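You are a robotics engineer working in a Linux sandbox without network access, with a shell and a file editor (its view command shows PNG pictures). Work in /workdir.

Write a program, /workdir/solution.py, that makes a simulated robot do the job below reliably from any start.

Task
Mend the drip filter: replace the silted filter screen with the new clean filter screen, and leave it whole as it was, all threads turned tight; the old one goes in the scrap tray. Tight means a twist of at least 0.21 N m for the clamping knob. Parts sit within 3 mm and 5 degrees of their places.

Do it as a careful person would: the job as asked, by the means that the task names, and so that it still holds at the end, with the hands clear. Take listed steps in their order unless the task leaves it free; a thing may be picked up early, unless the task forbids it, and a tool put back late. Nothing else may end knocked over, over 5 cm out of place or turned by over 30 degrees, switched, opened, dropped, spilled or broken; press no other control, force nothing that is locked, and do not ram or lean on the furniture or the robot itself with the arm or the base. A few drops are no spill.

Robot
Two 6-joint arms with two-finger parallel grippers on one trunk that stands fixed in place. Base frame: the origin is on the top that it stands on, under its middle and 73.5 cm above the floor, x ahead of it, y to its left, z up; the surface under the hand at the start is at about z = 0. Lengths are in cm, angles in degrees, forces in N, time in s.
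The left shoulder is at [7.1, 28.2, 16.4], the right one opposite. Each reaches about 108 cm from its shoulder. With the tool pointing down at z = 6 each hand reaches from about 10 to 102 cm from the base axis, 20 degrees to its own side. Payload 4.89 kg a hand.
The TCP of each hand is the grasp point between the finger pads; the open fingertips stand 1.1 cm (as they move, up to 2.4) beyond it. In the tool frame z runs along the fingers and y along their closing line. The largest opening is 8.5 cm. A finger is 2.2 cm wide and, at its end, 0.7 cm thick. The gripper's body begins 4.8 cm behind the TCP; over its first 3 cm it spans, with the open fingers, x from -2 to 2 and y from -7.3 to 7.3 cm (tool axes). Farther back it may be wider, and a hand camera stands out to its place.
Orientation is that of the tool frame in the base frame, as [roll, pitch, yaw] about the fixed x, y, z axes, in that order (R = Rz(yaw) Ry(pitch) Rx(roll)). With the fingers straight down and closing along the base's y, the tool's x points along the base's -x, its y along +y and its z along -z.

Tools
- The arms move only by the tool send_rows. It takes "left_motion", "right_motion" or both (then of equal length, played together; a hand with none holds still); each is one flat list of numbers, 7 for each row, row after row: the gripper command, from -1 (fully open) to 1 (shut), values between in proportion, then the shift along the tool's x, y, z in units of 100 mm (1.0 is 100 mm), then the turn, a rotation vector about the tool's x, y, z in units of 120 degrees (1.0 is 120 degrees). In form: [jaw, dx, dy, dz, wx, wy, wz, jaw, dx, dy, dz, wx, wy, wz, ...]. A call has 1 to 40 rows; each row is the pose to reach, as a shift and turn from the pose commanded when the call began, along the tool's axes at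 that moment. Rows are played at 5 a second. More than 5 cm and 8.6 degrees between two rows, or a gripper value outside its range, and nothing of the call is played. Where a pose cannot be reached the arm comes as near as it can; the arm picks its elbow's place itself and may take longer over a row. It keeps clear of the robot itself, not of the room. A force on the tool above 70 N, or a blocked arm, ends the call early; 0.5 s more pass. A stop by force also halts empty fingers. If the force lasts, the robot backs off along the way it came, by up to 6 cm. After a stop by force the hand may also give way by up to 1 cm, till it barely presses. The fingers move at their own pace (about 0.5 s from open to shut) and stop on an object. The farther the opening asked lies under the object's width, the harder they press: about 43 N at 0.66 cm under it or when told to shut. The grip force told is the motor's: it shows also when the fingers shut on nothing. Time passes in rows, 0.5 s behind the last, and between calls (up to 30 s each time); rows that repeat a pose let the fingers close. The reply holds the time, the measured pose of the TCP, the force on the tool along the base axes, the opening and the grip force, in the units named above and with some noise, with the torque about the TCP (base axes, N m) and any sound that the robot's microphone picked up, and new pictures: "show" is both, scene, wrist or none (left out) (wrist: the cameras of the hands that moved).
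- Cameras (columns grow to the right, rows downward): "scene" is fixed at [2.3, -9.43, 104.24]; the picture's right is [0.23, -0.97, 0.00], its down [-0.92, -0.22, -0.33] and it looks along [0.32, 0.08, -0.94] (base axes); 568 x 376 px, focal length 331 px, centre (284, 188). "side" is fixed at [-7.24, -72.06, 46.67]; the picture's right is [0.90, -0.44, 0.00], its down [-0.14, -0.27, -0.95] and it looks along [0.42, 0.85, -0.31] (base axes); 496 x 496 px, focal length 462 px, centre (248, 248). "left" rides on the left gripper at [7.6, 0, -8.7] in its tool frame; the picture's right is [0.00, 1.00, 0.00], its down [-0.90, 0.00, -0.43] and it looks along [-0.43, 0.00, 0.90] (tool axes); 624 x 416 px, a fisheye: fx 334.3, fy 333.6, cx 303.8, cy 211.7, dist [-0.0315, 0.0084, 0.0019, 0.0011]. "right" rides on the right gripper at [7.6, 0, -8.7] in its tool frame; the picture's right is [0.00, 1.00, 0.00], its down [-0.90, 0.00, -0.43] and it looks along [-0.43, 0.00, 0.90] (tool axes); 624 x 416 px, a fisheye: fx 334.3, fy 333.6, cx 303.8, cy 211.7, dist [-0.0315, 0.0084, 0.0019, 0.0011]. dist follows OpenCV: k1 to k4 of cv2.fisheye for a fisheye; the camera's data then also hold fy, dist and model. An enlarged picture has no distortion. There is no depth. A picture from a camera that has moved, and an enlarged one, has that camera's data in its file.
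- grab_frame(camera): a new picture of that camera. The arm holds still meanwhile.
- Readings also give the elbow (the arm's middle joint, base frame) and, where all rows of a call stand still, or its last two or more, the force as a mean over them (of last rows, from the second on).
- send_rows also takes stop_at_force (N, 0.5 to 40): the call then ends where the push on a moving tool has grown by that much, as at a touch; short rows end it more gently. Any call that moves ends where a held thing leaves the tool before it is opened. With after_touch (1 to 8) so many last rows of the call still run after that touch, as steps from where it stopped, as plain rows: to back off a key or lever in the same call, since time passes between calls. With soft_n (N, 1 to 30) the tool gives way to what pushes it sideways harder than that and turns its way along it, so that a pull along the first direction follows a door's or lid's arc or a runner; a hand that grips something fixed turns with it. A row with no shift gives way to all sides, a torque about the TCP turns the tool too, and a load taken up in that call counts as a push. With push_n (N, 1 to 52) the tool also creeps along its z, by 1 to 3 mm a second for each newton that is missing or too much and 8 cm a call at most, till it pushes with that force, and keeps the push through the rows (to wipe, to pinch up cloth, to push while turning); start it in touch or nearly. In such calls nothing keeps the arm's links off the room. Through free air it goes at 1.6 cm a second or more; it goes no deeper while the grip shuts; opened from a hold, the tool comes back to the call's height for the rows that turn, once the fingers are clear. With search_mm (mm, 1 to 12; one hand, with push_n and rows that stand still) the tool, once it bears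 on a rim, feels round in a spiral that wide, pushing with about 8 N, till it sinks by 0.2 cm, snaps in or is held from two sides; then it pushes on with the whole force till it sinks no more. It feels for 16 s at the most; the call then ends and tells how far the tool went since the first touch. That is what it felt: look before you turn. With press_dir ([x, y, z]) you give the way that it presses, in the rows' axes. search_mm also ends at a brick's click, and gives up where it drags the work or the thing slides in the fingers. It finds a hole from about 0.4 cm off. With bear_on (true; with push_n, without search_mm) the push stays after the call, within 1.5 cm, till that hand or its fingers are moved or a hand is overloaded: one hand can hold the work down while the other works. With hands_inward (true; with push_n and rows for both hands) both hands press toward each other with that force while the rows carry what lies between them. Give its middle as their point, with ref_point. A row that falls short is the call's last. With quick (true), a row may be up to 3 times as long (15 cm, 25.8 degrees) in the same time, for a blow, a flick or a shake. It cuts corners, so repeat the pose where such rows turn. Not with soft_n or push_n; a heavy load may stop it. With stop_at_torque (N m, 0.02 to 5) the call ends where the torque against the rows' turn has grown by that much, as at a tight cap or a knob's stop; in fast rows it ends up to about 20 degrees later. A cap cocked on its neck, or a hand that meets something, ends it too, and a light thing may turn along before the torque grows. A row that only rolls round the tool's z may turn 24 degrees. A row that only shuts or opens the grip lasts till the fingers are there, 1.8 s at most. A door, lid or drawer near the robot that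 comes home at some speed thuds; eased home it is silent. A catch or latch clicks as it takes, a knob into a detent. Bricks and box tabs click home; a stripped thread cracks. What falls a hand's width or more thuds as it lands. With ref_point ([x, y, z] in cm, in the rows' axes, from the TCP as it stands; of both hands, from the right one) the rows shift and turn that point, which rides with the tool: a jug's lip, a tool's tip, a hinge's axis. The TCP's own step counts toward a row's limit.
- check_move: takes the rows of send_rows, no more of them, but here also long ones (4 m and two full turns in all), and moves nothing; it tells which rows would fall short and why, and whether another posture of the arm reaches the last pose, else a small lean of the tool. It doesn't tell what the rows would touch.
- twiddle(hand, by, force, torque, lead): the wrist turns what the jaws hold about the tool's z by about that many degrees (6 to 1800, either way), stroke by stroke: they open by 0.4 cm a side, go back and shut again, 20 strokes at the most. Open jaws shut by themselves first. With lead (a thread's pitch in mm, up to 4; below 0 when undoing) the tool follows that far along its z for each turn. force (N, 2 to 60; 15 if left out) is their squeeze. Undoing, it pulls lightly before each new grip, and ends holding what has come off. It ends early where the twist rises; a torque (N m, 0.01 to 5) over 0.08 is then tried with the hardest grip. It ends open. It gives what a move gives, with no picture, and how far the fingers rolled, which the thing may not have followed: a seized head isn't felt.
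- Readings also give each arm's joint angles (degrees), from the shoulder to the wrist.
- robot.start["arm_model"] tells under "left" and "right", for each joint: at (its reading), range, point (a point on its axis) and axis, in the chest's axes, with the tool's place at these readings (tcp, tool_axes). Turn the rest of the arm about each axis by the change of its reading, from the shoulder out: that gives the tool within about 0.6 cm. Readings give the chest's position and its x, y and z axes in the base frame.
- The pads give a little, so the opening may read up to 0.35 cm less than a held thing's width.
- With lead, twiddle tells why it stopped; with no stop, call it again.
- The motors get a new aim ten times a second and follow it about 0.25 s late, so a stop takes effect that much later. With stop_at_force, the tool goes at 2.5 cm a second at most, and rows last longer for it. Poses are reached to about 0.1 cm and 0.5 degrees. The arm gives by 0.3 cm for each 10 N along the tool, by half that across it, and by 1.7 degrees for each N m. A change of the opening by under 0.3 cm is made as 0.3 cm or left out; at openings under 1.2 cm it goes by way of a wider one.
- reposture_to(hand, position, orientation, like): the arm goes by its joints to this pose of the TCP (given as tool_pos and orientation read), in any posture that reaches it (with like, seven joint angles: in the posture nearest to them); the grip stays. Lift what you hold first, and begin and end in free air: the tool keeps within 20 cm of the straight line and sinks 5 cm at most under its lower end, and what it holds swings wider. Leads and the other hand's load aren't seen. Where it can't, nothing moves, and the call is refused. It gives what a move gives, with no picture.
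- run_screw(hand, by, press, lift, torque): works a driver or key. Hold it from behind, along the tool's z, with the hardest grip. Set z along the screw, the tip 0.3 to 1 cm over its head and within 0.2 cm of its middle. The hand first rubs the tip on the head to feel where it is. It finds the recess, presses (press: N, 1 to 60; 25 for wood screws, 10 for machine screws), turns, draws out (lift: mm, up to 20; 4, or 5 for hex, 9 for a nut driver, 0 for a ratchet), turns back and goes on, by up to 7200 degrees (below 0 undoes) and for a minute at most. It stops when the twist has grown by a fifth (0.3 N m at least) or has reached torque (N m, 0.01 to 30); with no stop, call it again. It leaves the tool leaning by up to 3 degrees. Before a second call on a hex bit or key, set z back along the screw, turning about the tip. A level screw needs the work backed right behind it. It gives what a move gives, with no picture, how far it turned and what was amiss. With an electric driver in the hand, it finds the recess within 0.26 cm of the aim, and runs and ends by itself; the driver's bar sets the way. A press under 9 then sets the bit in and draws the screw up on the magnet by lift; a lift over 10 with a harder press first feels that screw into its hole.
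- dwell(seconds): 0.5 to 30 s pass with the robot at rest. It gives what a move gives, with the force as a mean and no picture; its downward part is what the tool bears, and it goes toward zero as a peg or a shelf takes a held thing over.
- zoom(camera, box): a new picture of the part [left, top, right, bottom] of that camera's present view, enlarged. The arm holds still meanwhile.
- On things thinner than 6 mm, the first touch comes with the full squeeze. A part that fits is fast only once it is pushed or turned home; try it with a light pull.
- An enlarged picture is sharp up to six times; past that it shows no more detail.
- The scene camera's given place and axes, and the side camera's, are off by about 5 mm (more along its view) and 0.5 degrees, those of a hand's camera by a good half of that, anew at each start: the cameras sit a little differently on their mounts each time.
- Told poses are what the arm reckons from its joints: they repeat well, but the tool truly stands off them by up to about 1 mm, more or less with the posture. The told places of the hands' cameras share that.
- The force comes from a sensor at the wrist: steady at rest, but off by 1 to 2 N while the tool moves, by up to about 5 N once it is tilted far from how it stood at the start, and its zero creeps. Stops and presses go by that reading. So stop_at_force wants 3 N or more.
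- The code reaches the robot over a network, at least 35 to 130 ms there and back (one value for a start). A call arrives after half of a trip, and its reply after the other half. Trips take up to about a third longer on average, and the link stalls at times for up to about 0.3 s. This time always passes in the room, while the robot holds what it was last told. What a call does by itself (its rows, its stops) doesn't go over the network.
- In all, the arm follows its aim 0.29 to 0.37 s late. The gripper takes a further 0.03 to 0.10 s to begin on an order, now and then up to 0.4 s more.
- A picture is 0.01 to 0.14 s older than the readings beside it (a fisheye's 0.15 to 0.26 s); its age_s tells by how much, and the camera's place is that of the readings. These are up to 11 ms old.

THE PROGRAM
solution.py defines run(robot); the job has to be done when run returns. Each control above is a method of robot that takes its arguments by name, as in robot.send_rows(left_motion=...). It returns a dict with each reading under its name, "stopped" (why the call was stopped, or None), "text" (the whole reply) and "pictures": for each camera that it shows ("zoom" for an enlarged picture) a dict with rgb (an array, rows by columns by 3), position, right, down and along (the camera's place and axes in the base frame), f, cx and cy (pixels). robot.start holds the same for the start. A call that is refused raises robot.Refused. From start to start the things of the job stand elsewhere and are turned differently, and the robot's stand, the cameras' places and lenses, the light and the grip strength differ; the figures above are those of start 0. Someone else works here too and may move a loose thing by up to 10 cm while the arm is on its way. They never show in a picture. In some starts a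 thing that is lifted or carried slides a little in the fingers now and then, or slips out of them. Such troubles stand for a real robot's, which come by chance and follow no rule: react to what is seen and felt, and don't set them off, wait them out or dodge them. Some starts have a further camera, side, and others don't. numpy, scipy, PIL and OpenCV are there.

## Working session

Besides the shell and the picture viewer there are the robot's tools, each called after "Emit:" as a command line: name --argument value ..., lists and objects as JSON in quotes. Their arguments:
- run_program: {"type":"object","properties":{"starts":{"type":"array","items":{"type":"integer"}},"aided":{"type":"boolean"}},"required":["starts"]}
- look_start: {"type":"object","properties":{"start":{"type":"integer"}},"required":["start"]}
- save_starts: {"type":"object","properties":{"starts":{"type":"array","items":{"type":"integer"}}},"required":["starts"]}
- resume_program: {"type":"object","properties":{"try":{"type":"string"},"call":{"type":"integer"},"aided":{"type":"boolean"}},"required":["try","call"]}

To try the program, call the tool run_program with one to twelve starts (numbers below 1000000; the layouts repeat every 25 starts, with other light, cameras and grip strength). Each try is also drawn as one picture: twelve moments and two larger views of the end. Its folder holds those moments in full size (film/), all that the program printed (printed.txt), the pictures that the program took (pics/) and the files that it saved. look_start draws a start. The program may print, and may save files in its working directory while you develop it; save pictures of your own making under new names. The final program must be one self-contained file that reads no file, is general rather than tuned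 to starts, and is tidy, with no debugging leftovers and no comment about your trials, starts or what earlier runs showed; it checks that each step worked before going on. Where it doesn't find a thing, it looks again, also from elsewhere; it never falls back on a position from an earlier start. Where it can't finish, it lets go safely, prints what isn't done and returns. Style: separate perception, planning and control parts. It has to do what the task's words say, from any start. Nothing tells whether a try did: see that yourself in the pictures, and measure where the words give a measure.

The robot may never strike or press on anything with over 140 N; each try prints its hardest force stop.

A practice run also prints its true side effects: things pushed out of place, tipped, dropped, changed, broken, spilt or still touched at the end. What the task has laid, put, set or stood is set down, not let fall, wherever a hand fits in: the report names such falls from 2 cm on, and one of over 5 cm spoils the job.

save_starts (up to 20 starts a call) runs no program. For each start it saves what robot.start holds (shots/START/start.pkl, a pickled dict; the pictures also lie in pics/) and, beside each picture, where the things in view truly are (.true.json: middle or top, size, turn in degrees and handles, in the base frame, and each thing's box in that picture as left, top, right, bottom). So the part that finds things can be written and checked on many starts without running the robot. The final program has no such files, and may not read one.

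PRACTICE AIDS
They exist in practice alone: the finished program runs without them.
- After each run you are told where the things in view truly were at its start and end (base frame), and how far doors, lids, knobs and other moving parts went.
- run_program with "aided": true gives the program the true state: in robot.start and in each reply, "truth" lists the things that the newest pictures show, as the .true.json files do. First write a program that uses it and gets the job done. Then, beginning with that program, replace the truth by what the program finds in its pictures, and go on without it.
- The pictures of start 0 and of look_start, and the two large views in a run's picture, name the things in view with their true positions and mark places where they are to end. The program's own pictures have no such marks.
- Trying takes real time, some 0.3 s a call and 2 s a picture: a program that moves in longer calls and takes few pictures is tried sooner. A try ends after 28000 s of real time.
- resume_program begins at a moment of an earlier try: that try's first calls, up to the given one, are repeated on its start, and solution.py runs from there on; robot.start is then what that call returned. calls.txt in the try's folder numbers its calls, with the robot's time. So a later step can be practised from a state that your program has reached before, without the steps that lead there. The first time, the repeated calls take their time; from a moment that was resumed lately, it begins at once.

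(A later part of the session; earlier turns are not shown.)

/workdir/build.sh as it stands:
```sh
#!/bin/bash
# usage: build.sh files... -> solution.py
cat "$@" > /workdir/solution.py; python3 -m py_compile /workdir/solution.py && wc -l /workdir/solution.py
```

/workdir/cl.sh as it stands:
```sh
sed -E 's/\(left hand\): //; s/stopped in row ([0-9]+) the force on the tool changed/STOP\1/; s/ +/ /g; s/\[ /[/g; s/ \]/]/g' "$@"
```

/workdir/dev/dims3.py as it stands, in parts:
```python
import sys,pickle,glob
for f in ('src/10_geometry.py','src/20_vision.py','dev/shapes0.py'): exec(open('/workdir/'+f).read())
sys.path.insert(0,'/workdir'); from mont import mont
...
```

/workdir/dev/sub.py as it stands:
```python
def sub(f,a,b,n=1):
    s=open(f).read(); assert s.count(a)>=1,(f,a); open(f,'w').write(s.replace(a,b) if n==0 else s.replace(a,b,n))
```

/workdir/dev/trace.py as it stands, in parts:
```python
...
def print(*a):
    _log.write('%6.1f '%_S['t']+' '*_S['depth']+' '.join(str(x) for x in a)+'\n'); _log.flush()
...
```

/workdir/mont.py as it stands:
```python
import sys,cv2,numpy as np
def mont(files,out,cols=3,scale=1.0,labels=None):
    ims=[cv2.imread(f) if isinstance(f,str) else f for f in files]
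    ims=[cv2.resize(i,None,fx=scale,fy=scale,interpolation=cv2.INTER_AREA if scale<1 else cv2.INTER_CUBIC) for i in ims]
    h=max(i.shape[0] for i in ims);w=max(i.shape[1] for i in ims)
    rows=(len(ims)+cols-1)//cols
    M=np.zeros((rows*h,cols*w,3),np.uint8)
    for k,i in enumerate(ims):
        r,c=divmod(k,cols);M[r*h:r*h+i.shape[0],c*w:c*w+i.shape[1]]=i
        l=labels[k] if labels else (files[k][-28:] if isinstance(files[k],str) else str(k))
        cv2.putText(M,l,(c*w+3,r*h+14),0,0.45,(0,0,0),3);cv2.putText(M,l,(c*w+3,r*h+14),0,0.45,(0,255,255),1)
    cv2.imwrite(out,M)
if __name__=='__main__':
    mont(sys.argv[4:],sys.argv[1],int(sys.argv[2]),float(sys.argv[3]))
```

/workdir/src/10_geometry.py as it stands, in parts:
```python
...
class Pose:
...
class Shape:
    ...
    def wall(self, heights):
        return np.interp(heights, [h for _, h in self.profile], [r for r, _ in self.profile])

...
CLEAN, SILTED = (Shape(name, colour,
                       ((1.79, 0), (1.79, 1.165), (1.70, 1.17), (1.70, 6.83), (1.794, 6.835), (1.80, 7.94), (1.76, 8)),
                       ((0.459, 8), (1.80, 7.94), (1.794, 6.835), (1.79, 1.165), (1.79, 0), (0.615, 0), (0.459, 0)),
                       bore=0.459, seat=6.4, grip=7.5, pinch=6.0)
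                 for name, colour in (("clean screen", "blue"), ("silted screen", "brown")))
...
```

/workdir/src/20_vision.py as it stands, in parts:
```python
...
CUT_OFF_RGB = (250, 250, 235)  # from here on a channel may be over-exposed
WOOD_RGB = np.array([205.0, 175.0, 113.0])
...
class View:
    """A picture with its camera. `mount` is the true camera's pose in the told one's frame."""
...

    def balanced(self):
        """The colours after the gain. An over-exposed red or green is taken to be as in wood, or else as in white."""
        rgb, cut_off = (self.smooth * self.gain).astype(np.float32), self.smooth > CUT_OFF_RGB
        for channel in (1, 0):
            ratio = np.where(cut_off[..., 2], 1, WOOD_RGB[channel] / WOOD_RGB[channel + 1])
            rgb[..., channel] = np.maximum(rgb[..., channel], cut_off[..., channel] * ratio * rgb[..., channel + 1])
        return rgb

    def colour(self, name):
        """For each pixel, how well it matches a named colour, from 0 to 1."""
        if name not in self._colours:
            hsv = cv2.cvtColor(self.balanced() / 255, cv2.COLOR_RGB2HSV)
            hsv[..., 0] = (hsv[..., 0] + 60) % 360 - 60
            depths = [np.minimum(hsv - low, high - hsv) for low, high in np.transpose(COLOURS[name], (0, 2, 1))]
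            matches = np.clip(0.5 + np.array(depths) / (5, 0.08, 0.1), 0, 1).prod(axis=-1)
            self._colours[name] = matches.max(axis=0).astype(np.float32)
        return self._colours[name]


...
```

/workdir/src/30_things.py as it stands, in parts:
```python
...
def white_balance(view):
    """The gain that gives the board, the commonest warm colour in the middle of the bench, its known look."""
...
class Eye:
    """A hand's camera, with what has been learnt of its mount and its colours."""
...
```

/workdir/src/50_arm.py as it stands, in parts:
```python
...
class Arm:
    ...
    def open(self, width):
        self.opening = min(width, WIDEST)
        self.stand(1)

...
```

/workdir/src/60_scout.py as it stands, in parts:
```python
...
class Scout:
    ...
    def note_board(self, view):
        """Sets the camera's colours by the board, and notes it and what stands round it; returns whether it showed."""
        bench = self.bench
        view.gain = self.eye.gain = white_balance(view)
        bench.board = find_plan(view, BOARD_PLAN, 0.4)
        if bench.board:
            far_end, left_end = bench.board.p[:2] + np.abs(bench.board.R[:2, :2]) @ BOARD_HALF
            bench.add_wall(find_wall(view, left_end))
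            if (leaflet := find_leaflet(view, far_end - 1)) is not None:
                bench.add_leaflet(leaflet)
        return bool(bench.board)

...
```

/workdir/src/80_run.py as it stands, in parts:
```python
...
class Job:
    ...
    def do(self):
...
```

View /workdir/v/masks.png

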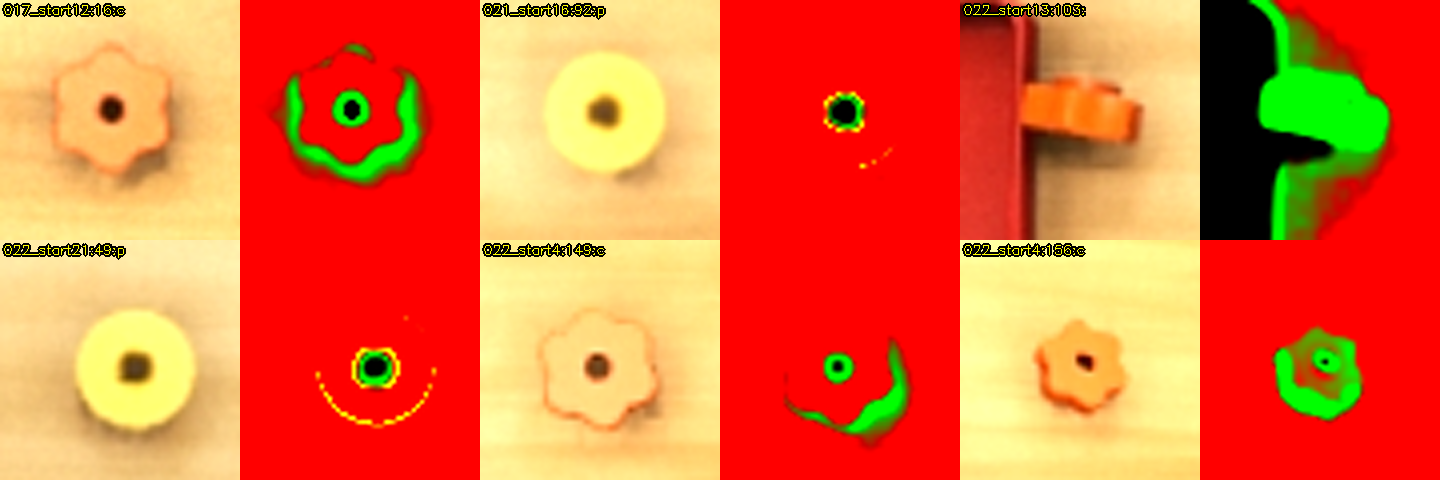

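```bash
cd /workdir && python3 - <<'EOF'
exec(open('dev/sub.py').read())
v='src/20_vision.py'
s=open(v).read(); i,k=s.index('    def balanced(self):'),s.index('    def colour(self, name):')
s=s[:i]+'''    def balanced(self):
        """The colours after the gain. An over-exposed red or green is taken to be as in wood, or else as in white."""
        (red, green, blue), cut_off = np.moveaxis(self.smooth * self.gain, 2, 0), self.smooth > CUT_OFF_RGB
        red_ratio, green_ratio = (np.where(cut_off[..., 2], 1, ratio) for ratio in WOOD_RGB[:2] / WOOD_RGB[1:])
        wood_green = green_ratio * blue
        green = np.maximum(green, cut_off[..., 1] * wood_green)
        red = np.maximum(red, cut_off[..., 0] * red_ratio * np.minimum(green, wood_green))
        return np.dstack([red, green, blue]).astype(np.float32)

'''+s[k:]
open(v,'w').write(s)
EOF
export OMP_NUM_THREADS=1; python3 dev/t28.py "0,(1,1,1),3" "165,(1,1,1),3"; for b in 130 165; do echo == $b; python3 dev/t30.py $b; done
```

```text
cols: board sc,d,yaw | head sc,d,yaw | tray sc,d,yaw | wall | leaflet dx dy | clean
0,(1,1,1),3 24
  min [ 0.81  0.1   0.    0.7   0.07  0.    0.96  0.04  0.   -1.2  -2.9   0.2   0.04]
  max [ 0.97  0.71  0.6   0.97  0.69  4.    1.    0.85  2.    0.65 -1.77  3.5   0.58]
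   nbad 0
165,(1,1,1),3 24
  min [  0.31   0.12   0.     0.63   0.05   0.     0.97   0.     0.   -14.5   -3.    -0.6    0.06]
  max [ 0.97  1.13  1.2   0.94  0.89  2.28  1.    0.92  1.8   0.8  -1.57  3.5   0.58]
   bad [335.     0.31   1.13   1.2    0.88   0.1    0.8    1.     0.22   0.1  -14.5   -2.61  -0.3    0.28]
   nbad 1
== 130
BAD 017_start12 #16 clamping knob tilt 0 [47.0, 26.4, 1.7] rank 1 err [ 1.7
BAD /017_start8 #88 clamping knob tilt 90 [52.5, 9.4, 1.6] rank 1 err [-15.
BAD /017_start8 #93 clamping knob tilt 90 [52.5, 9.4, 1.6] rank 0 err [-13.
BAD 022_start13 #103 clamping knob tilt 90 [39.9, -19.4, 2.5] rank 1 err [ 
BAD /022_start4 #149 clamping knob tilt 0 [23.3, 18.5, 1.7] rank 0 err [12.
BAD /022_start4 #156 clamping knob tilt 0 [23.3, 18.5, 1.7] rank 0 err [20.
95 two 0 mean time 3.0947368421052643
== 165
BAD /017_start3 #25 clamping knob tilt 0 [39.1, 6.8, 1.7] rank 1 err [ -5.8
BAD /017_start8 #88 clamping knob tilt 90 [52.5, 9.4, 1.6] rank 1 err [-14.
BAD 018_start19 #54 pressure cone tilt 180 [30.4, -7.7, 1.7] rank -1 err No
BAD 018_start19 #55 pressure cone tilt 180 [30.4, -7.7, 1.7] rank -1 err No
BAD 018_start19 #56 pressure cone tilt 180 [30.4, -7.7, 1.7] rank -1 err No
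BAD 021_start16 #92 pressure cone tilt 180 [27.1, 26.0, 1.7] rank -1 err No
BAD 022_start10 #120 clamping knob tilt 180 [26.1, -18.5, 1.7] rank 1 err [
BAD 022_start13 #103 clamping knob tilt 90 [39.9, -19.4, 2.5] rank 0 err [-
BAD 022_start15 #117 clamping knob tilt 180 [44.3, 16.2, 1.7] rank 0 err [ 
BAD /022_start4 #149 clamping knob tilt 0 [23.3, 18.5, 1.7] rank 1 err [21.
BAD /022_start4 #156 clamping knob tilt 0 [23.3, 18.5, 1.7] rank 0 err [-3.
BAD /022_start7 #28 pressure cone tilt 90 [28.8, -7.4, 2.5] rank -1 err Non
95 two 7 mean time 2.972631578947368
```

```bash
cd /workdir && sed -i 's/BOARD_PLAN, 0.4)/BOARD_PLAN, 0.3)/' src/60_scout.py && awk 'length>125 {print FILENAME": "FNR}' src/*.py; grep -n "board_half\|find_board\|largest_patch" src/*.py; ./build.sh src/*.py && cp solution.py dev/solution_029.py && diff <(cat src_bak2/*.py) solution.py | grep -c '^[<>]'
```

```text
1827 /workdir/solution.py
106
```

Emit:
run_program --starts '[330,466,455,428,426,450,420,454,438,409,413,417]'

```text
start 330: the program ran to its end; ended at 589 s after 367 calls; force stops 0; side effects: none; picture: runs/035_start330/film.png
truly, at the start (base frame, cm): filter head middle [34.2, 12.0, 9.4], turned -64.0 degrees; clean filter screen middle [18.9, -15.8, 4.9], turned -33.0 degrees; filter housing middle [34.2, 12.0, 11.6], turned -64.0 degrees; clamping knob middle [34.2, 12.0, 17.5], turned -64.0 degrees; filter scrap top [42.2, -22.3, 1.3], turned -89.0 degrees; drip filter leaflet middle [64.9, -7.7, 13.3], turned -90.0 degrees; scrap tray middle [42.2, -22.3, 2.2], turned -89.0 degrees
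truly, at the end (base frame, cm): filter head middle [34.2, 12.0, 9.4], turned -64.0 degrees; clean filter screen middle [34.1, 12.0, 10.4], turned -34.0 degrees; filter housing middle [34.2, 12.1, 11.5], turned -64.0 degrees; clamping knob middle [34.2, 12.0, 17.5], turned -80.0 degrees; silted filter screen middle [42.2, -22.5, 5.3], turned -64.0 degrees; filter scrap top [42.2, -22.3, 1.3], turned -89.0 degrees; filter parts board middle [34.6, 8.5, 0.5], turned -89.0 degrees
Done: clear the other arm away.
Done: find the things.
Done: calibrate the camera.
Done: take off the clamping knob.
Done: take off the housing.
Done: take off the pressure cone.
Done: put the silted screen in the scrap tray.
Done: fit the clean screen.
Done: fit the pressure cone.
Done: fit the housing.
Done: screw the clamping knob tight.
Done: see that the silted screen is still in the tray.
The filter is mended.

start 466: the program ran to its end; ended at 600 s after 383 calls; force stops 0; side effects: none; picture: runs/035_start466/film.png
truly, at the start (base frame, cm): filter head middle [38.1, 7.8, 9.4], turned -103.0 degrees; clean filter screen middle [22.3, -0.9, 4.9], turned 12.0 degrees; filter housing middle [38.1, 7.8, 11.6], turned -103.0 degrees; clamping knob middle [38.1, 7.8, 17.5], turned -103.0 degrees; filter scrap top [33.1, -19.6, 1.3], turned 34.0 degrees; drip filter leaflet middle [64.3, -6.8, 13.3], turned -90.0 degrees; scrap tray middle [33.1, -19.6, 2.2], turned 34.0 degrees
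truly, at the end (base frame, cm): filter head middle [38.1, 7.8, 9.4], turned -103.0 degrees; clean filter screen middle [38.1, 7.9, 10.4], turned 12.0 degrees; filter housing middle [38.2, 7.8, 11.5], turned -103.0 degrees; clamping knob middle [38.1, 7.8, 17.5], turned -171.0 degrees; silted filter screen middle [33.0, -19.7, 5.3], turned -103.0 degrees; filter scrap top [33.1, -19.6, 1.3], turned 34.0 degrees; filter parts board middle [36.2, 8.1, 0.5], turned -91.0 degrees
Done: clear the other arm away.
Done: find the things.
Done: calibrate the camera.
Done: take off the clamping knob.
Done: take off the housing.
Done: take off the pressure cone.
Done: put the silted screen in the scrap tray.
Done: fit the clean screen.
Done: fit the pressure cone.
Done: fit the housing.
Done: screw the clamping knob tight.
Done: see that the silted screen is still in the tray.
The filter is mended.

start 455: the program ran to its end; ended at 584 s after 354 calls; force stops 0; side effects: none; picture: runs/035_start455/film.png
truly, at the start (base frame, cm): filter head middle [34.2, 12.0, 9.4], turned -64.0 degrees; clean filter screen middle [18.9, -15.8, 4.9], turned -33.0 degrees; filter housing middle [34.2, 12.0, 11.6], turned -64.0 degrees; clamping knob middle [34.2, 12.0, 17.5], turned -64.0 degrees; filter scrap top [42.2, -22.3, 1.3], turned -89.0 degrees; drip filter leaflet middle [64.9, -7.7, 13.3], turned -90.0 degrees; scrap tray middle [42.2, -22.3, 2.2], turned -89.0 degrees; basil seed tin lid middle [66.0, 59.2, 1.8], turned 95.0 degrees; basil seed tin middle [66.0, 59.2, 1.0], turned 95.0 degrees
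truly, at the end (base frame, cm): filter head middle [34.1, 12.1, 9.4], turned -64.0 degrees; clean filter screen middle [34.2, 12.0, 10.4], turned -33.0 degrees; filter housing middle [34.1, 12.1, 11.5], turned -64.0 degrees; clamping knob middle [34.1, 12.1, 17.5], turned -79.0 degrees; silted filter screen middle [42.1, -22.5, 5.3], turned -64.0 degrees; filter scrap top [42.2, -22.3, 1.3], turned -89.0 degrees; filter parts board middle [34.6, 8.5, 0.5], turned -89.0 degrees
Done: clear the other arm away.
Done: find the things.
Done: calibrate the camera.
Done: take off the clamping knob.
Done: take off the housing.
Done: take off the pressure cone.
Done: put the silted screen in the scrap tray.
Done: fit the clean screen.
Done: fit the pressure cone.
Done: fit the housing.
Done: screw the clamping knob tight.
Done: see that the silted screen is still in the tray.
The filter is mended.

start 428: the program ran to its end; ended at 607 s after 358 calls; force stops 0; side effects: none; picture: runs/035_start428/film.png
truly, at the start (base frame, cm): filter head middle [26.5, 12.3, 9.4], turned -94.0 degrees; clean filter screen middle [20.8, -11.0, 4.9], turned -18.0 degrees; filter housing middle [26.5, 12.3, 11.6], turned -94.0 degrees; clamping knob middle [26.5, 12.3, 17.5], turned -94.0 degrees; filter scrap top [39.6, -21.2, 1.3], turned -91.0 degrees; drip filter leaflet middle [64.5, -9.1, 13.3], turned -89.0 degrees; scrap tray middle [39.6, -21.2, 2.2], turned -91.0 degrees
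truly, at the end (base frame, cm): filter head middle [26.4, 12.3, 9.4], turned -94.0 degrees; clean filter screen middle [26.5, 12.3, 10.4], turned -12.0 degrees; filter housing middle [26.5, 12.3, 11.5], turned -91.0 degrees; clamping knob middle [26.4, 12.3, 17.5], turned -123.0 degrees; silted filter screen middle [39.5, -21.3, 5.3], turned -93.0 degrees; filter scrap top [39.6, -21.2, 1.3], turned -91.0 degrees; filter parts board middle [33.3, 9.9, 0.5], turned -91.0 degrees
Done: clear the other arm away.
Done: find the things.
Done: calibrate the camera.
Done: take off the clamping knob.
Done: take off the housing.
Done: take off the pressure cone.
Done: put the silted screen in the scrap tray.
Done: fit the clean screen.
Done: fit the pressure cone.
Done: fit the housing.
Done: screw the clamping knob tight.
Done: see that the silted screen is still in the tray.
The filter is mended.

start 426: the program ran to its end; ended at 616 s after 363 calls; force stops 0; side effects: none; picture: runs/035_start426/film.png
truly, at the start (base frame, cm): filter head middle [36.9, 17.5, 9.4], turned -116.0 degrees; clean filter screen middle [22.7, -3.9, 4.9], turned -148.0 degrees; filter housing middle [36.9, 17.5, 11.6], turned -116.0 degrees; clamping knob middle [36.9, 17.5, 17.5], turned -116.0 degrees; filter scrap top [43.0, -19.8, 1.3], turned -86.0 degrees; drip filter leaflet middle [64.3, -6.8, 13.3], turned -90.0 degrees; basil seed tin lid middle [66.0, 59.2, 1.8], turned 96.0 degrees; basil seed tin middle [66.0, 59.2, 1.0], turned 96.0 degrees; scrap tray middle [43.0, -19.8, 2.2], turned -86.0 degrees; filter parts board middle [33.9, 10.6, 0.5], turned -86.0 degrees
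truly, at the end (base frame, cm): filter head middle [36.9, 17.5, 9.4], turned -116.0 degrees; clean filter screen middle [36.9, 17.5, 10.4], turned -147.0 degrees; filter housing middle [36.8, 17.5, 11.5], turned -116.0 degrees; clamping knob middle [36.9, 17.5, 17.5], turned -116.0 degrees; silted filter screen middle [42.9, -20.0, 5.3], turned -117.0 degrees; filter scrap top [43.0, -19.8, 1.3], turned -86.0 degrees; filter parts board middle [33.9, 10.6, 0.5], turned -86.0 degrees
Done: clear the other arm away.
Done: find the things.
Done: calibrate the camera.
Done: take off the clamping knob.
Done: take off the housing.
Done: take off the pressure cone.
Done: put the silted screen in the scrap tray.
Done: fit the clean screen.
Done: fit the pressure cone.
Done: fit the housing.
Done: screw the clamping knob tight.
Done: see that the silted screen is still in the tray.
The filter is mended.

start 450: the program ran to its end; ended at 605 s after 370 calls; force stops 0; side effects: none; picture: runs/035_start450/film.png
truly, at the start (base frame, cm): filter head middle [39.1, 14.5, 9.4], turned -86.0 degrees; clean filter screen middle [19.8, -7.5, 4.9], turned 162.0 degrees; filter housing middle [39.1, 14.5, 11.6], turned -86.0 degrees; clamping knob middle [39.1, 14.5, 17.5], turned -86.0 degrees; filter scrap top [33.1, -8.4, 1.3], turned 10.0 degrees; drip filter leaflet middle [64.4, -6.6, 13.3], turned -90.0 degrees; basil seed tin lid middle [66.0, 59.2, 1.8], turned 95.0 degrees; scrap tray middle [33.1, -8.4, 2.2], turned 10.0 degrees; basil seed tin middle [66.0, 59.2, 1.0], turned 95.0 degrees; filter parts board middle [35.1, 11.7, 0.5], turned -88.0 degrees
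truly, at the end (base frame, cm): filter head middle [39.0, 14.5, 9.4], turned -86.0 degrees; clean filter screen middle [39.1, 14.5, 10.4], turned 162.0 degrees; filter housing middle [39.0, 14.5, 11.5], turned -86.0 degrees; clamping knob middle [39.0, 14.5, 17.5], turned -103.0 degrees; silted filter screen middle [33.0, -8.6, 5.3], turned -90.0 degrees; filter scrap top [33.1, -8.4, 1.3], turned 10.0 degrees; filter parts board middle [35.1, 11.7, 0.5], turned -88.0 degrees
Done: clear the other arm away.
Done: find the things.
Done: calibrate the camera.
Done: take off the clamping knob.
Done: take off the housing.
Done: take off the pressure cone.
Done: put the silted screen in the scrap tray.
Done: fit the clean screen.
Done: fit the pressure cone.
Done: fit the housing.
Done: screw the clamping knob tight.
Done: see that the silted screen is still in the tray.
The filter is mended.

start 420: the program ran to its end; ended at 604 s after 362 calls; force stops 0; side effects: none; picture: runs/035_start420/film.png
truly, at the start (base frame, cm): filter head middle [34.3, 19.5, 9.4], turned -101.0 degrees; clean filter screen middle [33.0, 0.5, 4.9], turned 178.0 degrees; filter housing middle [34.3, 19.5, 11.6], turned -101.0 degrees; clamping knob middle [34.3, 19.5, 17.5], turned -101.0 degrees; filter scrap top [41.5, -12.5, 1.3], turned -88.0 degrees; drip filter leaflet middle [63.8, -9.0, 13.3], turned -92.0 degrees; basil seed tin lid middle [66.0, 59.2, 1.8], turned 95.0 degrees; scrap tray middle [41.5, -12.5, 2.2], turned -88.0 degrees; basil seed tin middle [66.0, 59.2, 1.0], turned 95.0 degrees
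truly, at the end (base frame, cm): filter head middle [34.3, 19.5, 9.4], turned -101.0 degrees; clean filter screen middle [34.4, 19.4, 10.4], turned 179.0 degrees; filter housing middle [34.4, 19.4, 11.5], turned -101.0 degrees; clamping knob middle [34.3, 19.5, 17.5], turned -112.0 degrees; silted filter screen middle [41.4, -12.6, 5.3], turned -100.0 degrees; filter scrap top [41.5, -12.5, 1.3], turned -88.0 degrees; filter parts board middle [33.1, 18.2, 0.5], turned -88.0 degrees
Done: clear the other arm away.
Done: find the things.
Done: calibrate the camera.
Done: take off the clamping knob.
Done: take off the housing.
Done: take off the pressure cone.
Done: put the silted screen in the scrap tray.
Done: fit the clean screen.
Done: fit the pressure cone.
Done: fit the housing.
Done: screw the clamping knob tight.
Done: see that the silted screen is still in the tray.
The filter is mended.

start 454: the program ran to its end; ended at 600 s after 359 calls; force stops 0; side effects: none; picture: runs/035_start454/film.png
truly, at the start (base frame, cm): filter head middle [36.3, 17.2, 9.4], turned -104.0 degrees; clean filter screen middle [30.0, -2.9, 4.9], turned 134.0 degrees; filter housing middle [36.3, 17.2, 11.6], turned -104.0 degrees; clamping knob middle [36.3, 17.2, 17.5], turned -104.0 degrees; filter scrap top [18.9, -3.0, 1.3], turned 2.0 degrees; drip filter leaflet middle [63.1, -7.2, 13.3], turned -90.0 degrees
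truly, at the end (base frame, cm): filter head middle [36.3, 17.2, 9.4], turned -104.0 degrees; clean filter screen middle [36.3, 17.2, 10.4], turned 134.0 degrees; filter housing middle [36.3, 17.2, 11.5], turned -104.0 degrees; clamping knob middle [36.3, 17.2, 17.5], turned -119.0 degrees; silted filter screen middle [18.8, -3.1, 5.3], turned -103.0 degrees; filter scrap top [18.9, -3.0, 1.3], turned 2.0 degrees; filter parts board middle [32.7, 13.8, 0.5], turned -89.0 degrees
Done: clear the other arm away.
Done: find the things.
Done: calibrate the camera.
Done: take off the clamping knob.
Done: take off the housing.
Done: take off the pressure cone.
Done: put the silted screen in the scrap tray.
Done: fit the clean screen.
Done: fit the pressure cone.
Done: fit the housing.
Done: screw the clamping knob tight.
Done: see that the silted screen is still in the tray.
The filter is mended.

start 438: the program ran to its end; ended at 579 s after 360 calls; force stops 0; side effects: none; picture: runs/035_start438/film.png
truly, at the start (base frame, cm): filter head middle [38.4, 8.5, 9.4], turned -149.0 degrees; clean filter screen middle [21.1, -6.6, 4.9], turned 153.0 degrees; filter housing middle [38.4, 8.5, 11.6], turned -149.0 degrees; clamping knob middle [38.4, 8.5, 17.5], turned -149.0 degrees; filter scrap top [41.9, -27.4, 1.3], turned -91.0 degrees; drip filter leaflet middle [64.6, -9.3, 13.3], turned -89.0 degrees; scrap tray middle [41.9, -27.4, 2.2], turned -91.0 degrees; filter parts board middle [35.5, 3.7, 0.5], turned -91.0 degrees
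truly, at the end (base frame, cm): filter head middle [38.4, 8.5, 9.4], turned -149.0 degrees; clean filter screen middle [38.4, 8.6, 10.4], turned 153.0 degrees; filter housing middle [38.4, 8.5, 11.5], turned -149.0 degrees; clamping knob middle [38.4, 8.5, 17.5], turned -167.0 degrees; silted filter screen middle [41.5, -27.3, 5.3], turned -148.0 degrees; filter scrap top [41.9, -27.4, 1.3], turned -91.0 degrees
Done: clear the other arm away.
Done: find the things.
Done: calibrate the camera.
Done: take off the clamping knob.
Done: take off the housing.
Done: take off the pressure cone.
Done: put the silted screen in the scrap tray.
Done: fit the clean screen.
Done: fit the pressure cone.
Done: fit the housing.
Done: screw the clamping knob tight.
Done: see that the silted screen is still in the tray.
The filter is mended.

start 409: the program ran to its end; ended at 602 s after 365 calls; force stops 0; side effects: none; picture: runs/035_start409/film.png
truly, at the start (base frame, cm): filter head middle [35.6, 2.1, 9.4], turned -140.0 degrees; clean filter screen middle [21.1, -16.3, 4.9], turned 127.0 degrees; filter housing middle [35.6, 2.1, 11.6], turned -140.0 degrees; clamping knob middle [35.6, 2.1, 17.5], turned -140.0 degrees; filter scrap top [36.4, -18.1, 1.3], turned -159.0 degrees; drip filter leaflet middle [64.3, -11.8, 13.3], turned -90.0 degrees; scrap tray middle [36.4, -18.1, 2.2], turned -159.0 degrees; filter parts board middle [34.4, 5.5, 0.5], turned -88.0 degrees
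truly, at the end (base frame, cm): filter head middle [35.6, 2.1, 9.4], turned -140.0 degrees; clean filter screen middle [35.6, 2.0, 10.4], turned 136.0 degrees; filter housing middle [35.7, 2.0, 11.5], turned -139.0 degrees; clamping knob middle [35.6, 2.1, 17.5], turned -143.0 degrees; silted filter screen middle [36.2, -18.3, 5.3], turned -136.0 degrees; filter scrap top [36.4, -18.1, 1.3], turned -159.0 degrees
Done: clear the other arm away.
Done: find the things.
Done: calibrate the camera.
Done: take off the clamping knob.
Done: take off the housing.
Done: take off the pressure cone.
Done: put the silted screen in the scrap tray.
Done: fit the clean screen.
Done: fit the pressure cone.
Done: fit the housing.
Done: screw the clamping knob tight.
Done: see that the silted screen is still in the tray.
The filter is mended.

start 413: the program ran to its end; ended at 599 s after 365 calls; force stops 0; side effects: none; picture: runs/035_start413/film.png
truly, at the start (base frame, cm): filter head middle [38.4, 8.5, 9.4], turned -149.0 degrees; clean filter screen middle [21.1, -6.6, 4.9], turned 153.0 degrees; filter housing middle [38.4, 8.5, 11.6], turned -149.0 degrees; clamping knob middle [38.4, 8.5, 17.5], turned -149.0 degrees; filter scrap top [41.9, -27.4, 1.3], turned -91.0 degrees; drip filter leaflet middle [64.6, -9.3, 13.3], turned -89.0 degrees; scrap tray middle [41.9, -27.4, 2.2], turned -91.0 degrees
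truly, at the end (base frame, cm): filter head middle [38.4, 8.5, 9.4], turned -149.0 degrees; clean filter screen middle [38.5, 8.5, 10.4], turned 131.0 degrees; filter housing middle [38.4, 8.6, 11.5], turned -156.0 degrees; clamping knob middle [38.4, 8.5, 17.5], turned 145.0 degrees; silted filter screen middle [41.4, -26.7, 5.3], turned -148.0 degrees; filter scrap top [41.9, -27.4, 1.3], turned -91.0 degrees
Done: clear the other arm away.
Done: find the things.
Done: calibrate the camera.
Done: take off the clamping knob.
Done: take off the housing.
Done: take off the pressure cone.
Done: put the silted screen in the scrap tray.
Done: fit the clean screen.
Done: fit the pressure cone.
Done: fit the housing.
Done: screw the clamping knob tight.
Done: see that the silted screen is still in the tray.
The filter is mended.

start 417: the program ran to its end; ended at 631 s after 363 calls; force stops 0; side effects: none; picture: runs/035_start417/film.png
truly, at the start (base frame, cm): filter head middle [24.8, 21.8, 9.4], turned -108.0 degrees; clean filter screen middle [15.2, -2.2, 4.9], turned 124.0 degrees; filter housing middle [24.8, 21.8, 11.6], turned -108.0 degrees; clamping knob middle [24.8, 21.8, 17.5], turned -108.0 degrees; filter scrap top [36.8, -18.5, 1.3], turned -91.0 degrees; filter parts board middle [30.3, 12.6, 0.5], turned -91.0 degrees; drip filter leaflet middle [59.3, -11.8, 13.3], turned -90.0 degrees; scrap tray middle [36.8, -18.5, 2.2], turned -91.0 degrees; basil seed tin lid middle [61.0, 54.2, 1.8], turned 95.0 degrees; basil seed tin middle [61.0, 54.2, 1.0], turned 95.0 degrees
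truly, at the end (base frame, cm): filter head middle [24.8, 21.8, 9.4], turned -107.0 degrees; clean filter screen middle [24.9, 21.8, 10.4], turned 109.0 degrees; filter housing middle [24.9, 21.8, 11.5], turned -111.0 degrees; clamping knob middle [24.8, 21.8, 17.5], turned -117.0 degrees; silted filter screen middle [36.7, -18.6, 5.3], turned -107.0 degrees; filter scrap top [36.8, -18.5, 1.3], turned -91.0 degrees; filter parts board middle [30.3, 12.6, 0.5], turned -91.0 degrees
Done: clear the other arm away.
Done: find the things.
Done: calibrate the camera.
Done: take off the clamping knob.
Done: take off the housing.
Done: take off the pressure cone.
Done: put the silted screen in the scrap tray.
Done: fit the clean screen.
Done: fit the pressure cone.
Done: fit the housing.
Done: screw the clamping knob tight.
Done: see that the silted screen is still in the tray.
The filter is mended.
```

```bash
cd /workdir && cat > dev/x8.py <<'EOF'
BLUE=160
def DEV(j):
    K=dict(k=None); view0=Eye._view
    def _view(s,reply,name):
        p=reply['pictures'][name]
        if K['k'] is None:
            K['k']=max(1.0,BLUE/(113/white_balance(View(p))[2])); print('EXPOSURE x',K['k'])
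        p={**p,'rgb':np.clip(p['rgb']*K['k']+0.5,0,255).astype(np.uint8)}
        return view0(s,{'pictures':{name:p}},name)
    Eye._view=_view
    survey=j.scout.survey
    def mysurvey():
        survey(); print('board',j.bench.board.p,'wall',j.bench.wall.pose.p[1]-20)
        j.bench.loose[CLEAN]=Pose(np.array([62.0,j.bench.wall.pose.p[1]-28,0.0]))
    j.scout.survey=mysurvey
    j.do()
EOF
./build.sh src/*.py dev/trace.py dev/x8.py; cat lg.sh
```

```text
1903 /workdir/solution.py
r=$1; shift
for s in "$@"; do echo "=== $s"; grep -E "While|Not done|Error|mended|FORCED|Traceback" runs/${r}_start$s/log.txt | ./cl.sh | cut -c1-150 | awk '{k=$0; sub(/^ *[0-9.]+ /,"",k); if(k==p){c++}else{if(c)print "   (x" c+1 ")"; c=0; print}; p=k} END{if(c)print "   (x" c+1 ")"}' | grep -v ": forced"; done
```

Emit:
run_program --starts '[213,214,215,216,328,120,123,417]' --aided true

```text
start 213: the program ran to its end; ended at 624 s after 381 calls; force stops 0; side effects: none; picture: runs/036_start213/film.png
truly, at the start (base frame, cm): filter head middle [38.4, 8.5, 9.4], turned -149.0 degrees; clean filter screen middle [21.1, -6.6, 4.9], turned 153.0 degrees; filter housing middle [38.4, 8.5, 11.6], turned -149.0 degrees; clamping knob middle [38.4, 8.5, 17.5], turned -149.0 degrees; filter scrap top [41.9, -27.4, 1.3], turned -91.0 degrees; drip filter leaflet middle [64.6, -9.3, 13.3], turned -89.0 degrees; scrap tray middle [41.9, -27.4, 2.2], turned -91.0 degrees
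truly, at the end (base frame, cm): filter head middle [38.4, 8.5, 9.4], turned -148.0 degrees; clean filter screen middle [38.4, 8.5, 10.4], turned 146.0 degrees; filter housing middle [38.4, 8.5, 11.5], turned -152.0 degrees; clamping knob middle [38.4, 8.5, 17.5], turned 145.0 degrees; silted filter screen middle [40.9, -26.2, 5.3], turned -149.0 degrees; filter scrap top [41.9, -27.4, 1.3], turned -91.0 degrees

start 214: the program ran to its end; ended at 645 s after 364 calls; force stops 0; side effects: none; picture: runs/036_start214/film.png
truly, at the start (base frame, cm): filter head middle [32.7, 17.8, 9.4], turned -128.0 degrees; clean filter screen middle [29.6, -10.5, 4.9], turned -13.0 degrees; filter housing middle [32.7, 17.8, 11.6], turned -128.0 degrees; clamping knob middle [32.7, 17.8, 17.5], turned -128.0 degrees; filter scrap top [18.9, -5.7, 1.3], turned -9.0 degrees; drip filter leaflet middle [61.5, 3.0, 13.3], turned -91.0 degrees; basil seed tin lid middle [66.0, 59.2, 1.8], turned 95.0 degrees; basil seed tin middle [66.0, 59.2, 1.0], turned 95.0 degrees; filter parts board middle [31.6, 14.4, 0.5], turned -90.0 degrees
truly, at the end (base frame, cm): filter head middle [32.7, 17.8, 9.4], turned -128.0 degrees; clean filter screen middle [32.7, 17.8, 10.4], turned -13.0 degrees; filter housing middle [32.7, 17.8, 11.5], turned -128.0 degrees; clamping knob middle [32.7, 17.8, 17.5], turned -118.0 degrees; silted filter screen middle [18.8, -5.8, 5.3], turned -129.0 degrees; filter scrap top [18.9, -5.8, 1.3], turned -9.0 degrees; filter parts board middle [31.6, 14.4, 0.5], turned -90.0 degrees; drip filter leaflet middle [61.5, 3.0, 13.3], turned -91.0 degrees

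start 215: the program ran to its end; ended at 593 s after 373 calls; force stops 0; side effects: none; picture: runs/036_start215/film.png
truly, at the start (base frame, cm): filter head middle [30.9, 22.2, 9.4], turned -97.0 degrees; clean filter screen middle [25.2, -8.7, 4.9], turned -47.0 degrees; filter housing middle [30.9, 22.2, 11.6], turned -97.0 degrees; clamping knob middle [30.9, 22.2, 17.5], turned -97.0 degrees; filter scrap top [37.5, -6.2, 1.3], turned 97.0 degrees; drip filter leaflet middle [63.7, -4.9, 13.3], turned -89.0 degrees; scrap tray middle [37.5, -6.2, 2.2], turned 97.0 degrees
truly, at the end (base frame, cm): filter head middle [30.9, 22.2, 9.4], turned -97.0 degrees; clean filter screen middle [30.9, 22.2, 10.4], turned -46.0 degrees; filter housing middle [30.8, 22.2, 11.5], turned -97.0 degrees; clamping knob middle [30.9, 22.2, 17.5], turned -107.0 degrees; silted filter screen middle [37.4, -6.3, 5.3], turned -96.0 degrees; filter scrap top [37.5, -6.2, 1.3], turned 97.0 degrees; filter parts board middle [34.0, 14.1, 0.5], turned -89.0 degrees

start 216: the program ran to its end; ended at 695 s after 413 calls; force stops 0; side effects: none; picture: runs/036_start216/film.png
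truly, at the start (base frame, cm): filter head middle [38.1, 7.8, 9.4], turned -103.0 degrees; clean filter screen middle [22.3, -0.9, 4.9], turned 12.0 degrees; filter housing middle [38.1, 7.8, 11.6], turned -103.0 degrees; clamping knob middle [38.1, 7.8, 17.5], turned -103.0 degrees; filter scrap top [33.1, -19.6, 1.3], turned 34.0 degrees; drip filter leaflet middle [64.3, -6.8, 13.3], turned -90.0 degrees; scrap tray middle [33.1, -19.6, 2.2], turned 34.0 degrees; filter parts board middle [36.2, 8.1, 0.5], turned -91.0 degrees
truly, at the end (base frame, cm): filter head middle [38.1, 7.9, 9.4], turned -103.0 degrees; clean filter screen middle [38.2, 7.8, 10.4], turned 12.0 degrees; filter housing middle [38.2, 7.8, 11.5], turned -106.0 degrees; clamping knob middle [38.1, 7.9, 17.5], turned -175.0 degrees; silted filter screen middle [33.2, -19.6, 5.3], turned -90.0 degrees; filter scrap top [33.1, -19.6, 1.3], turned 34.0 degrees; filter parts board middle [36.2, 8.1, 0.5], turned -91.0 degrees

start 328: the program ran to its end; ended at 651 s after 386 calls; force stops 0; side effects: none; picture: runs/036_start328/film.png
truly, at the start (base frame, cm): filter head middle [26.5, 12.3, 9.4], turned -94.0 degrees; clean filter screen middle [20.8, -11.0, 4.9], turned -18.0 degrees; filter housing middle [26.5, 12.3, 11.6], turned -94.0 degrees; clamping knob middle [26.5, 12.3, 17.5], turned -94.0 degrees; filter scrap top [39.6, -21.2, 1.3], turned -91.0 degrees; drip filter leaflet middle [64.5, -9.1, 13.3], turned -89.0 degrees; scrap tray middle [39.6, -21.2, 2.2], turned -91.0 degrees
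truly, at the end (base frame, cm): filter head middle [26.5, 12.3, 9.4], turned -94.0 degrees; clean filter screen middle [26.5, 12.3, 10.4], turned -15.0 degrees; filter housing middle [26.5, 12.3, 11.5], turned -90.0 degrees; clamping knob middle [26.5, 12.3, 17.5], turned -84.0 degrees; silted filter screen middle [39.5, -21.4, 5.3], turned -90.0 degrees; filter scrap top [39.6, -21.2, 1.3], turned -91.0 degrees; filter parts board middle [33.3, 9.9, 0.5], turned -91.0 degrees

start 120: the program ran to its end; ended at 634 s after 377 calls; force stops 0; side effects: none; picture: runs/036_start120/film.png
truly, at the start (base frame, cm): filter head middle [34.3, 19.5, 9.4], turned -101.0 degrees; clean filter screen middle [33.0, 0.5, 4.9], turned 178.0 degrees; filter housing middle [34.3, 19.5, 11.6], turned -101.0 degrees; clamping knob middle [34.3, 19.5, 17.5], turned -101.0 degrees; filter scrap top [41.5, -12.5, 1.3], turned -88.0 degrees; drip filter leaflet middle [63.8, -9.0, 13.3], turned -92.0 degrees; basil seed tin lid middle [66.0, 59.2, 1.8], turned 96.0 degrees; basil seed tin middle [66.0, 59.2, 1.0], turned 96.0 degrees; scrap tray middle [41.5, -12.5, 2.2], turned -88.0 degrees
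truly, at the end (base frame, cm): filter head middle [34.3, 19.5, 9.4], turned -101.0 degrees; clean filter screen middle [34.3, 19.4, 10.4], turned 179.0 degrees; filter housing middle [34.3, 19.5, 11.5], turned -106.0 degrees; clamping knob middle [34.3, 19.5, 17.5], turned -118.0 degrees; silted filter screen middle [41.4, -12.6, 5.3], turned -101.0 degrees; filter scrap top [41.5, -12.5, 1.3], turned -88.0 degrees; filter parts board middle [33.1, 18.2, 0.5], turned -88.0 degrees

start 123: the program ran to its end; ended at 726 s after 438 calls; force stops 0; side effects: none; picture: runs/036_start123/film.png
truly, at the start (base frame, cm): filter head middle [36.9, 21.0, 9.4], turned -43.0 degrees; clean filter screen middle [28.1, 3.4, 4.9], turned -58.0 degrees; filter housing middle [36.9, 21.0, 11.6], turned -43.0 degrees; clamping knob middle [36.9, 21.0, 17.5], turned -43.0 degrees; filter scrap top [41.9, -16.1, 1.3], turned -89.0 degrees; drip filter leaflet middle [64.3, -6.8, 13.3], turned -90.0 degrees; filter parts board middle [34.3, 14.8, 0.5], turned -89.0 degrees; scrap tray middle [41.9, -16.1, 2.2], turned -89.0 degrees; basil seed tin lid middle [66.0, 59.2, 1.8], turned 95.0 degrees; basil seed tin middle [66.0, 59.2, 1.0], turned 95.0 degrees
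truly, at the end (base frame, cm): filter head middle [36.9, 21.1, 9.4], turned -43.0 degrees; clean filter screen middle [36.9, 21.1, 10.4], turned -58.0 degrees; filter housing middle [37.0, 21.1, 11.5], turned -45.0 degrees; clamping knob middle [36.9, 21.1, 17.5], turned -60.0 degrees; silted filter screen middle [41.8, -16.1, 5.3], turned -45.0 degrees; filter scrap top [41.9, -16.1, 1.3], turned -89.0 degrees; filter parts board middle [34.3, 14.8, 0.5], turned -89.0 degrees

start 417: the program ran to its end; ended at 688 s after 403 calls; force stops 0; side effects: none; picture: runs/036_start417/film.png
truly, at the start (base frame, cm): filter head middle [24.8, 21.8, 9.4], turned -108.0 degrees; clean filter screen middle [15.2, -2.2, 4.9], turned 124.0 degrees; filter housing middle [24.8, 21.8, 11.6], turned -108.0 degrees; clamping knob middle [24.8, 21.8, 17.5], turned -108.0 degrees; filter scrap top [36.8, -18.5, 1.3], turned -91.0 degrees; filter parts board middle [30.3, 12.6, 0.5], turned -91.0 degrees; drip filter leaflet middle [59.3, -11.8, 13.3], turned -90.0 degrees; scrap tray middle [36.8, -18.5, 2.2], turned -91.0 degrees; basil seed tin lid middle [61.0, 54.2, 1.8], turned 95.0 degrees; basil seed tin middle [61.0, 54.2, 1.0], turned 95.0 degrees
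truly, at the end (base frame, cm): filter head middle [24.8, 21.8, 9.4], turned -107.0 degrees; clean filter screen middle [24.8, 21.8, 10.4], turned 109.0 degrees; filter housing middle [24.9, 21.9, 11.5], turned -109.0 degrees; clamping knob middle [24.8, 21.8, 17.5], turned -121.0 degrees; silted filter screen middle [36.7, -18.5, 5.3], turned -108.0 degrees; filter scrap top [36.8, -18.5, 1.3], turned -91.0 degrees; filter parts board middle [30.3, 12.6, 0.5], turned -91.0 degrees
```

```bash
cd /workdir && cp dev/solution_029.py solution.py && for d in runs/036_start*; do echo "== $d"; grep -h "EXPOSURE\|While\|Not done\|mended\|Traceback\|Error\|blocked" $d/log.txt | cut -c1-170; done
```

```text
== runs/036_start120
  17.4 EXPOSURE x 1.4152463828127984
 303.1 While trying to fit the clean screen: there is no room for the hand.
 633.6 The filter is mended.
== runs/036_start123
  15.6 EXPOSURE x 1.3957352828817922
 168.1 While trying to take off the clamping knob: something is in the way of the clamping knob.
 332.5 While trying to fit the clean screen: there is no room for the hand.
 475.7 While trying to screw the clamping knob tight: the clamping knob is no longer where it was.
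 725.8 The filter is mended.
== runs/036_start213
  13.5 EXPOSURE x 1.6233927486591144
 296.2 While trying to fit the clean screen: there is no room for the hand.
 623.6 The filter is mended.
== runs/036_start214
  14.2 EXPOSURE x 1.4478689321377025
 310.7 While trying to fit the clean screen: there is no room for the hand.
 644.8 The filter is mended.
== runs/036_start215
  12.9 EXPOSURE x 1.1935943744288577
 279.7 While trying to fit the clean screen: there is no room for the hand.
 593.2 The filter is mended.
== runs/036_start216
  13.2 EXPOSURE x 1.3725803071451077
 314.2 While trying to fit the clean screen: there is no room for the hand.
 451.6 While trying to fit the housing: the housing did not sit well in the fingers.
 694.8 The filter is mended.
== runs/036_start328
  12.3 EXPOSURE x 1.1906431879990957
 312.6 While trying to fit the clean screen: there is no room for the hand.
 651.2 The filter is mended.
== runs/036_start417
  14.0 EXPOSURE x 1.2775573266105102
 307.2 While trying to fit the clean screen: there is no room for the hand.
 688.1 The filter is mended.
```

```bash
cd /workdir && cmp solution.py dev/solution_029.py && echo same && wc -l solution.py && ls runs | tail -30 && ls runs/035_start*/film | head -20
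```

```text
same
1827 solution.py
028_start326
028_start327
028_start328
028_start329
028_start330
028_start331
028_start332
028_start333
028_start334
028_start335
035_start330
035_start409
035_start413
035_start417
035_start420
035_start426
035_start428
035_start438
035_start450
035_start454
035_start455
035_start466
036_start120
036_start123
036_start213
036_start214
036_start215
036_start216
036_start328
036_start417
runs/035_start330/film:
00_0s.png
01_23s.png
02_48s.png
03_84s.png
04_113s.png
05_143s.png
06_181s.png
07_223s.png
08_278s.png
09_382s.png
10_473s.png
11_589s.png

runs/035_start409/film:
00_0s.png
01_27s.png
02_52s.png
03_88s.png
04_115s.png
```

```bash
cd /workdir && python3 mont.py v/out35.png 4 0.6 runs/035_start*/film/11_*.png && ls -la v/out35.png
```

```text
-rw-r--r-- 1 agent agent 1711935 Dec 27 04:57 v/out35.png
```

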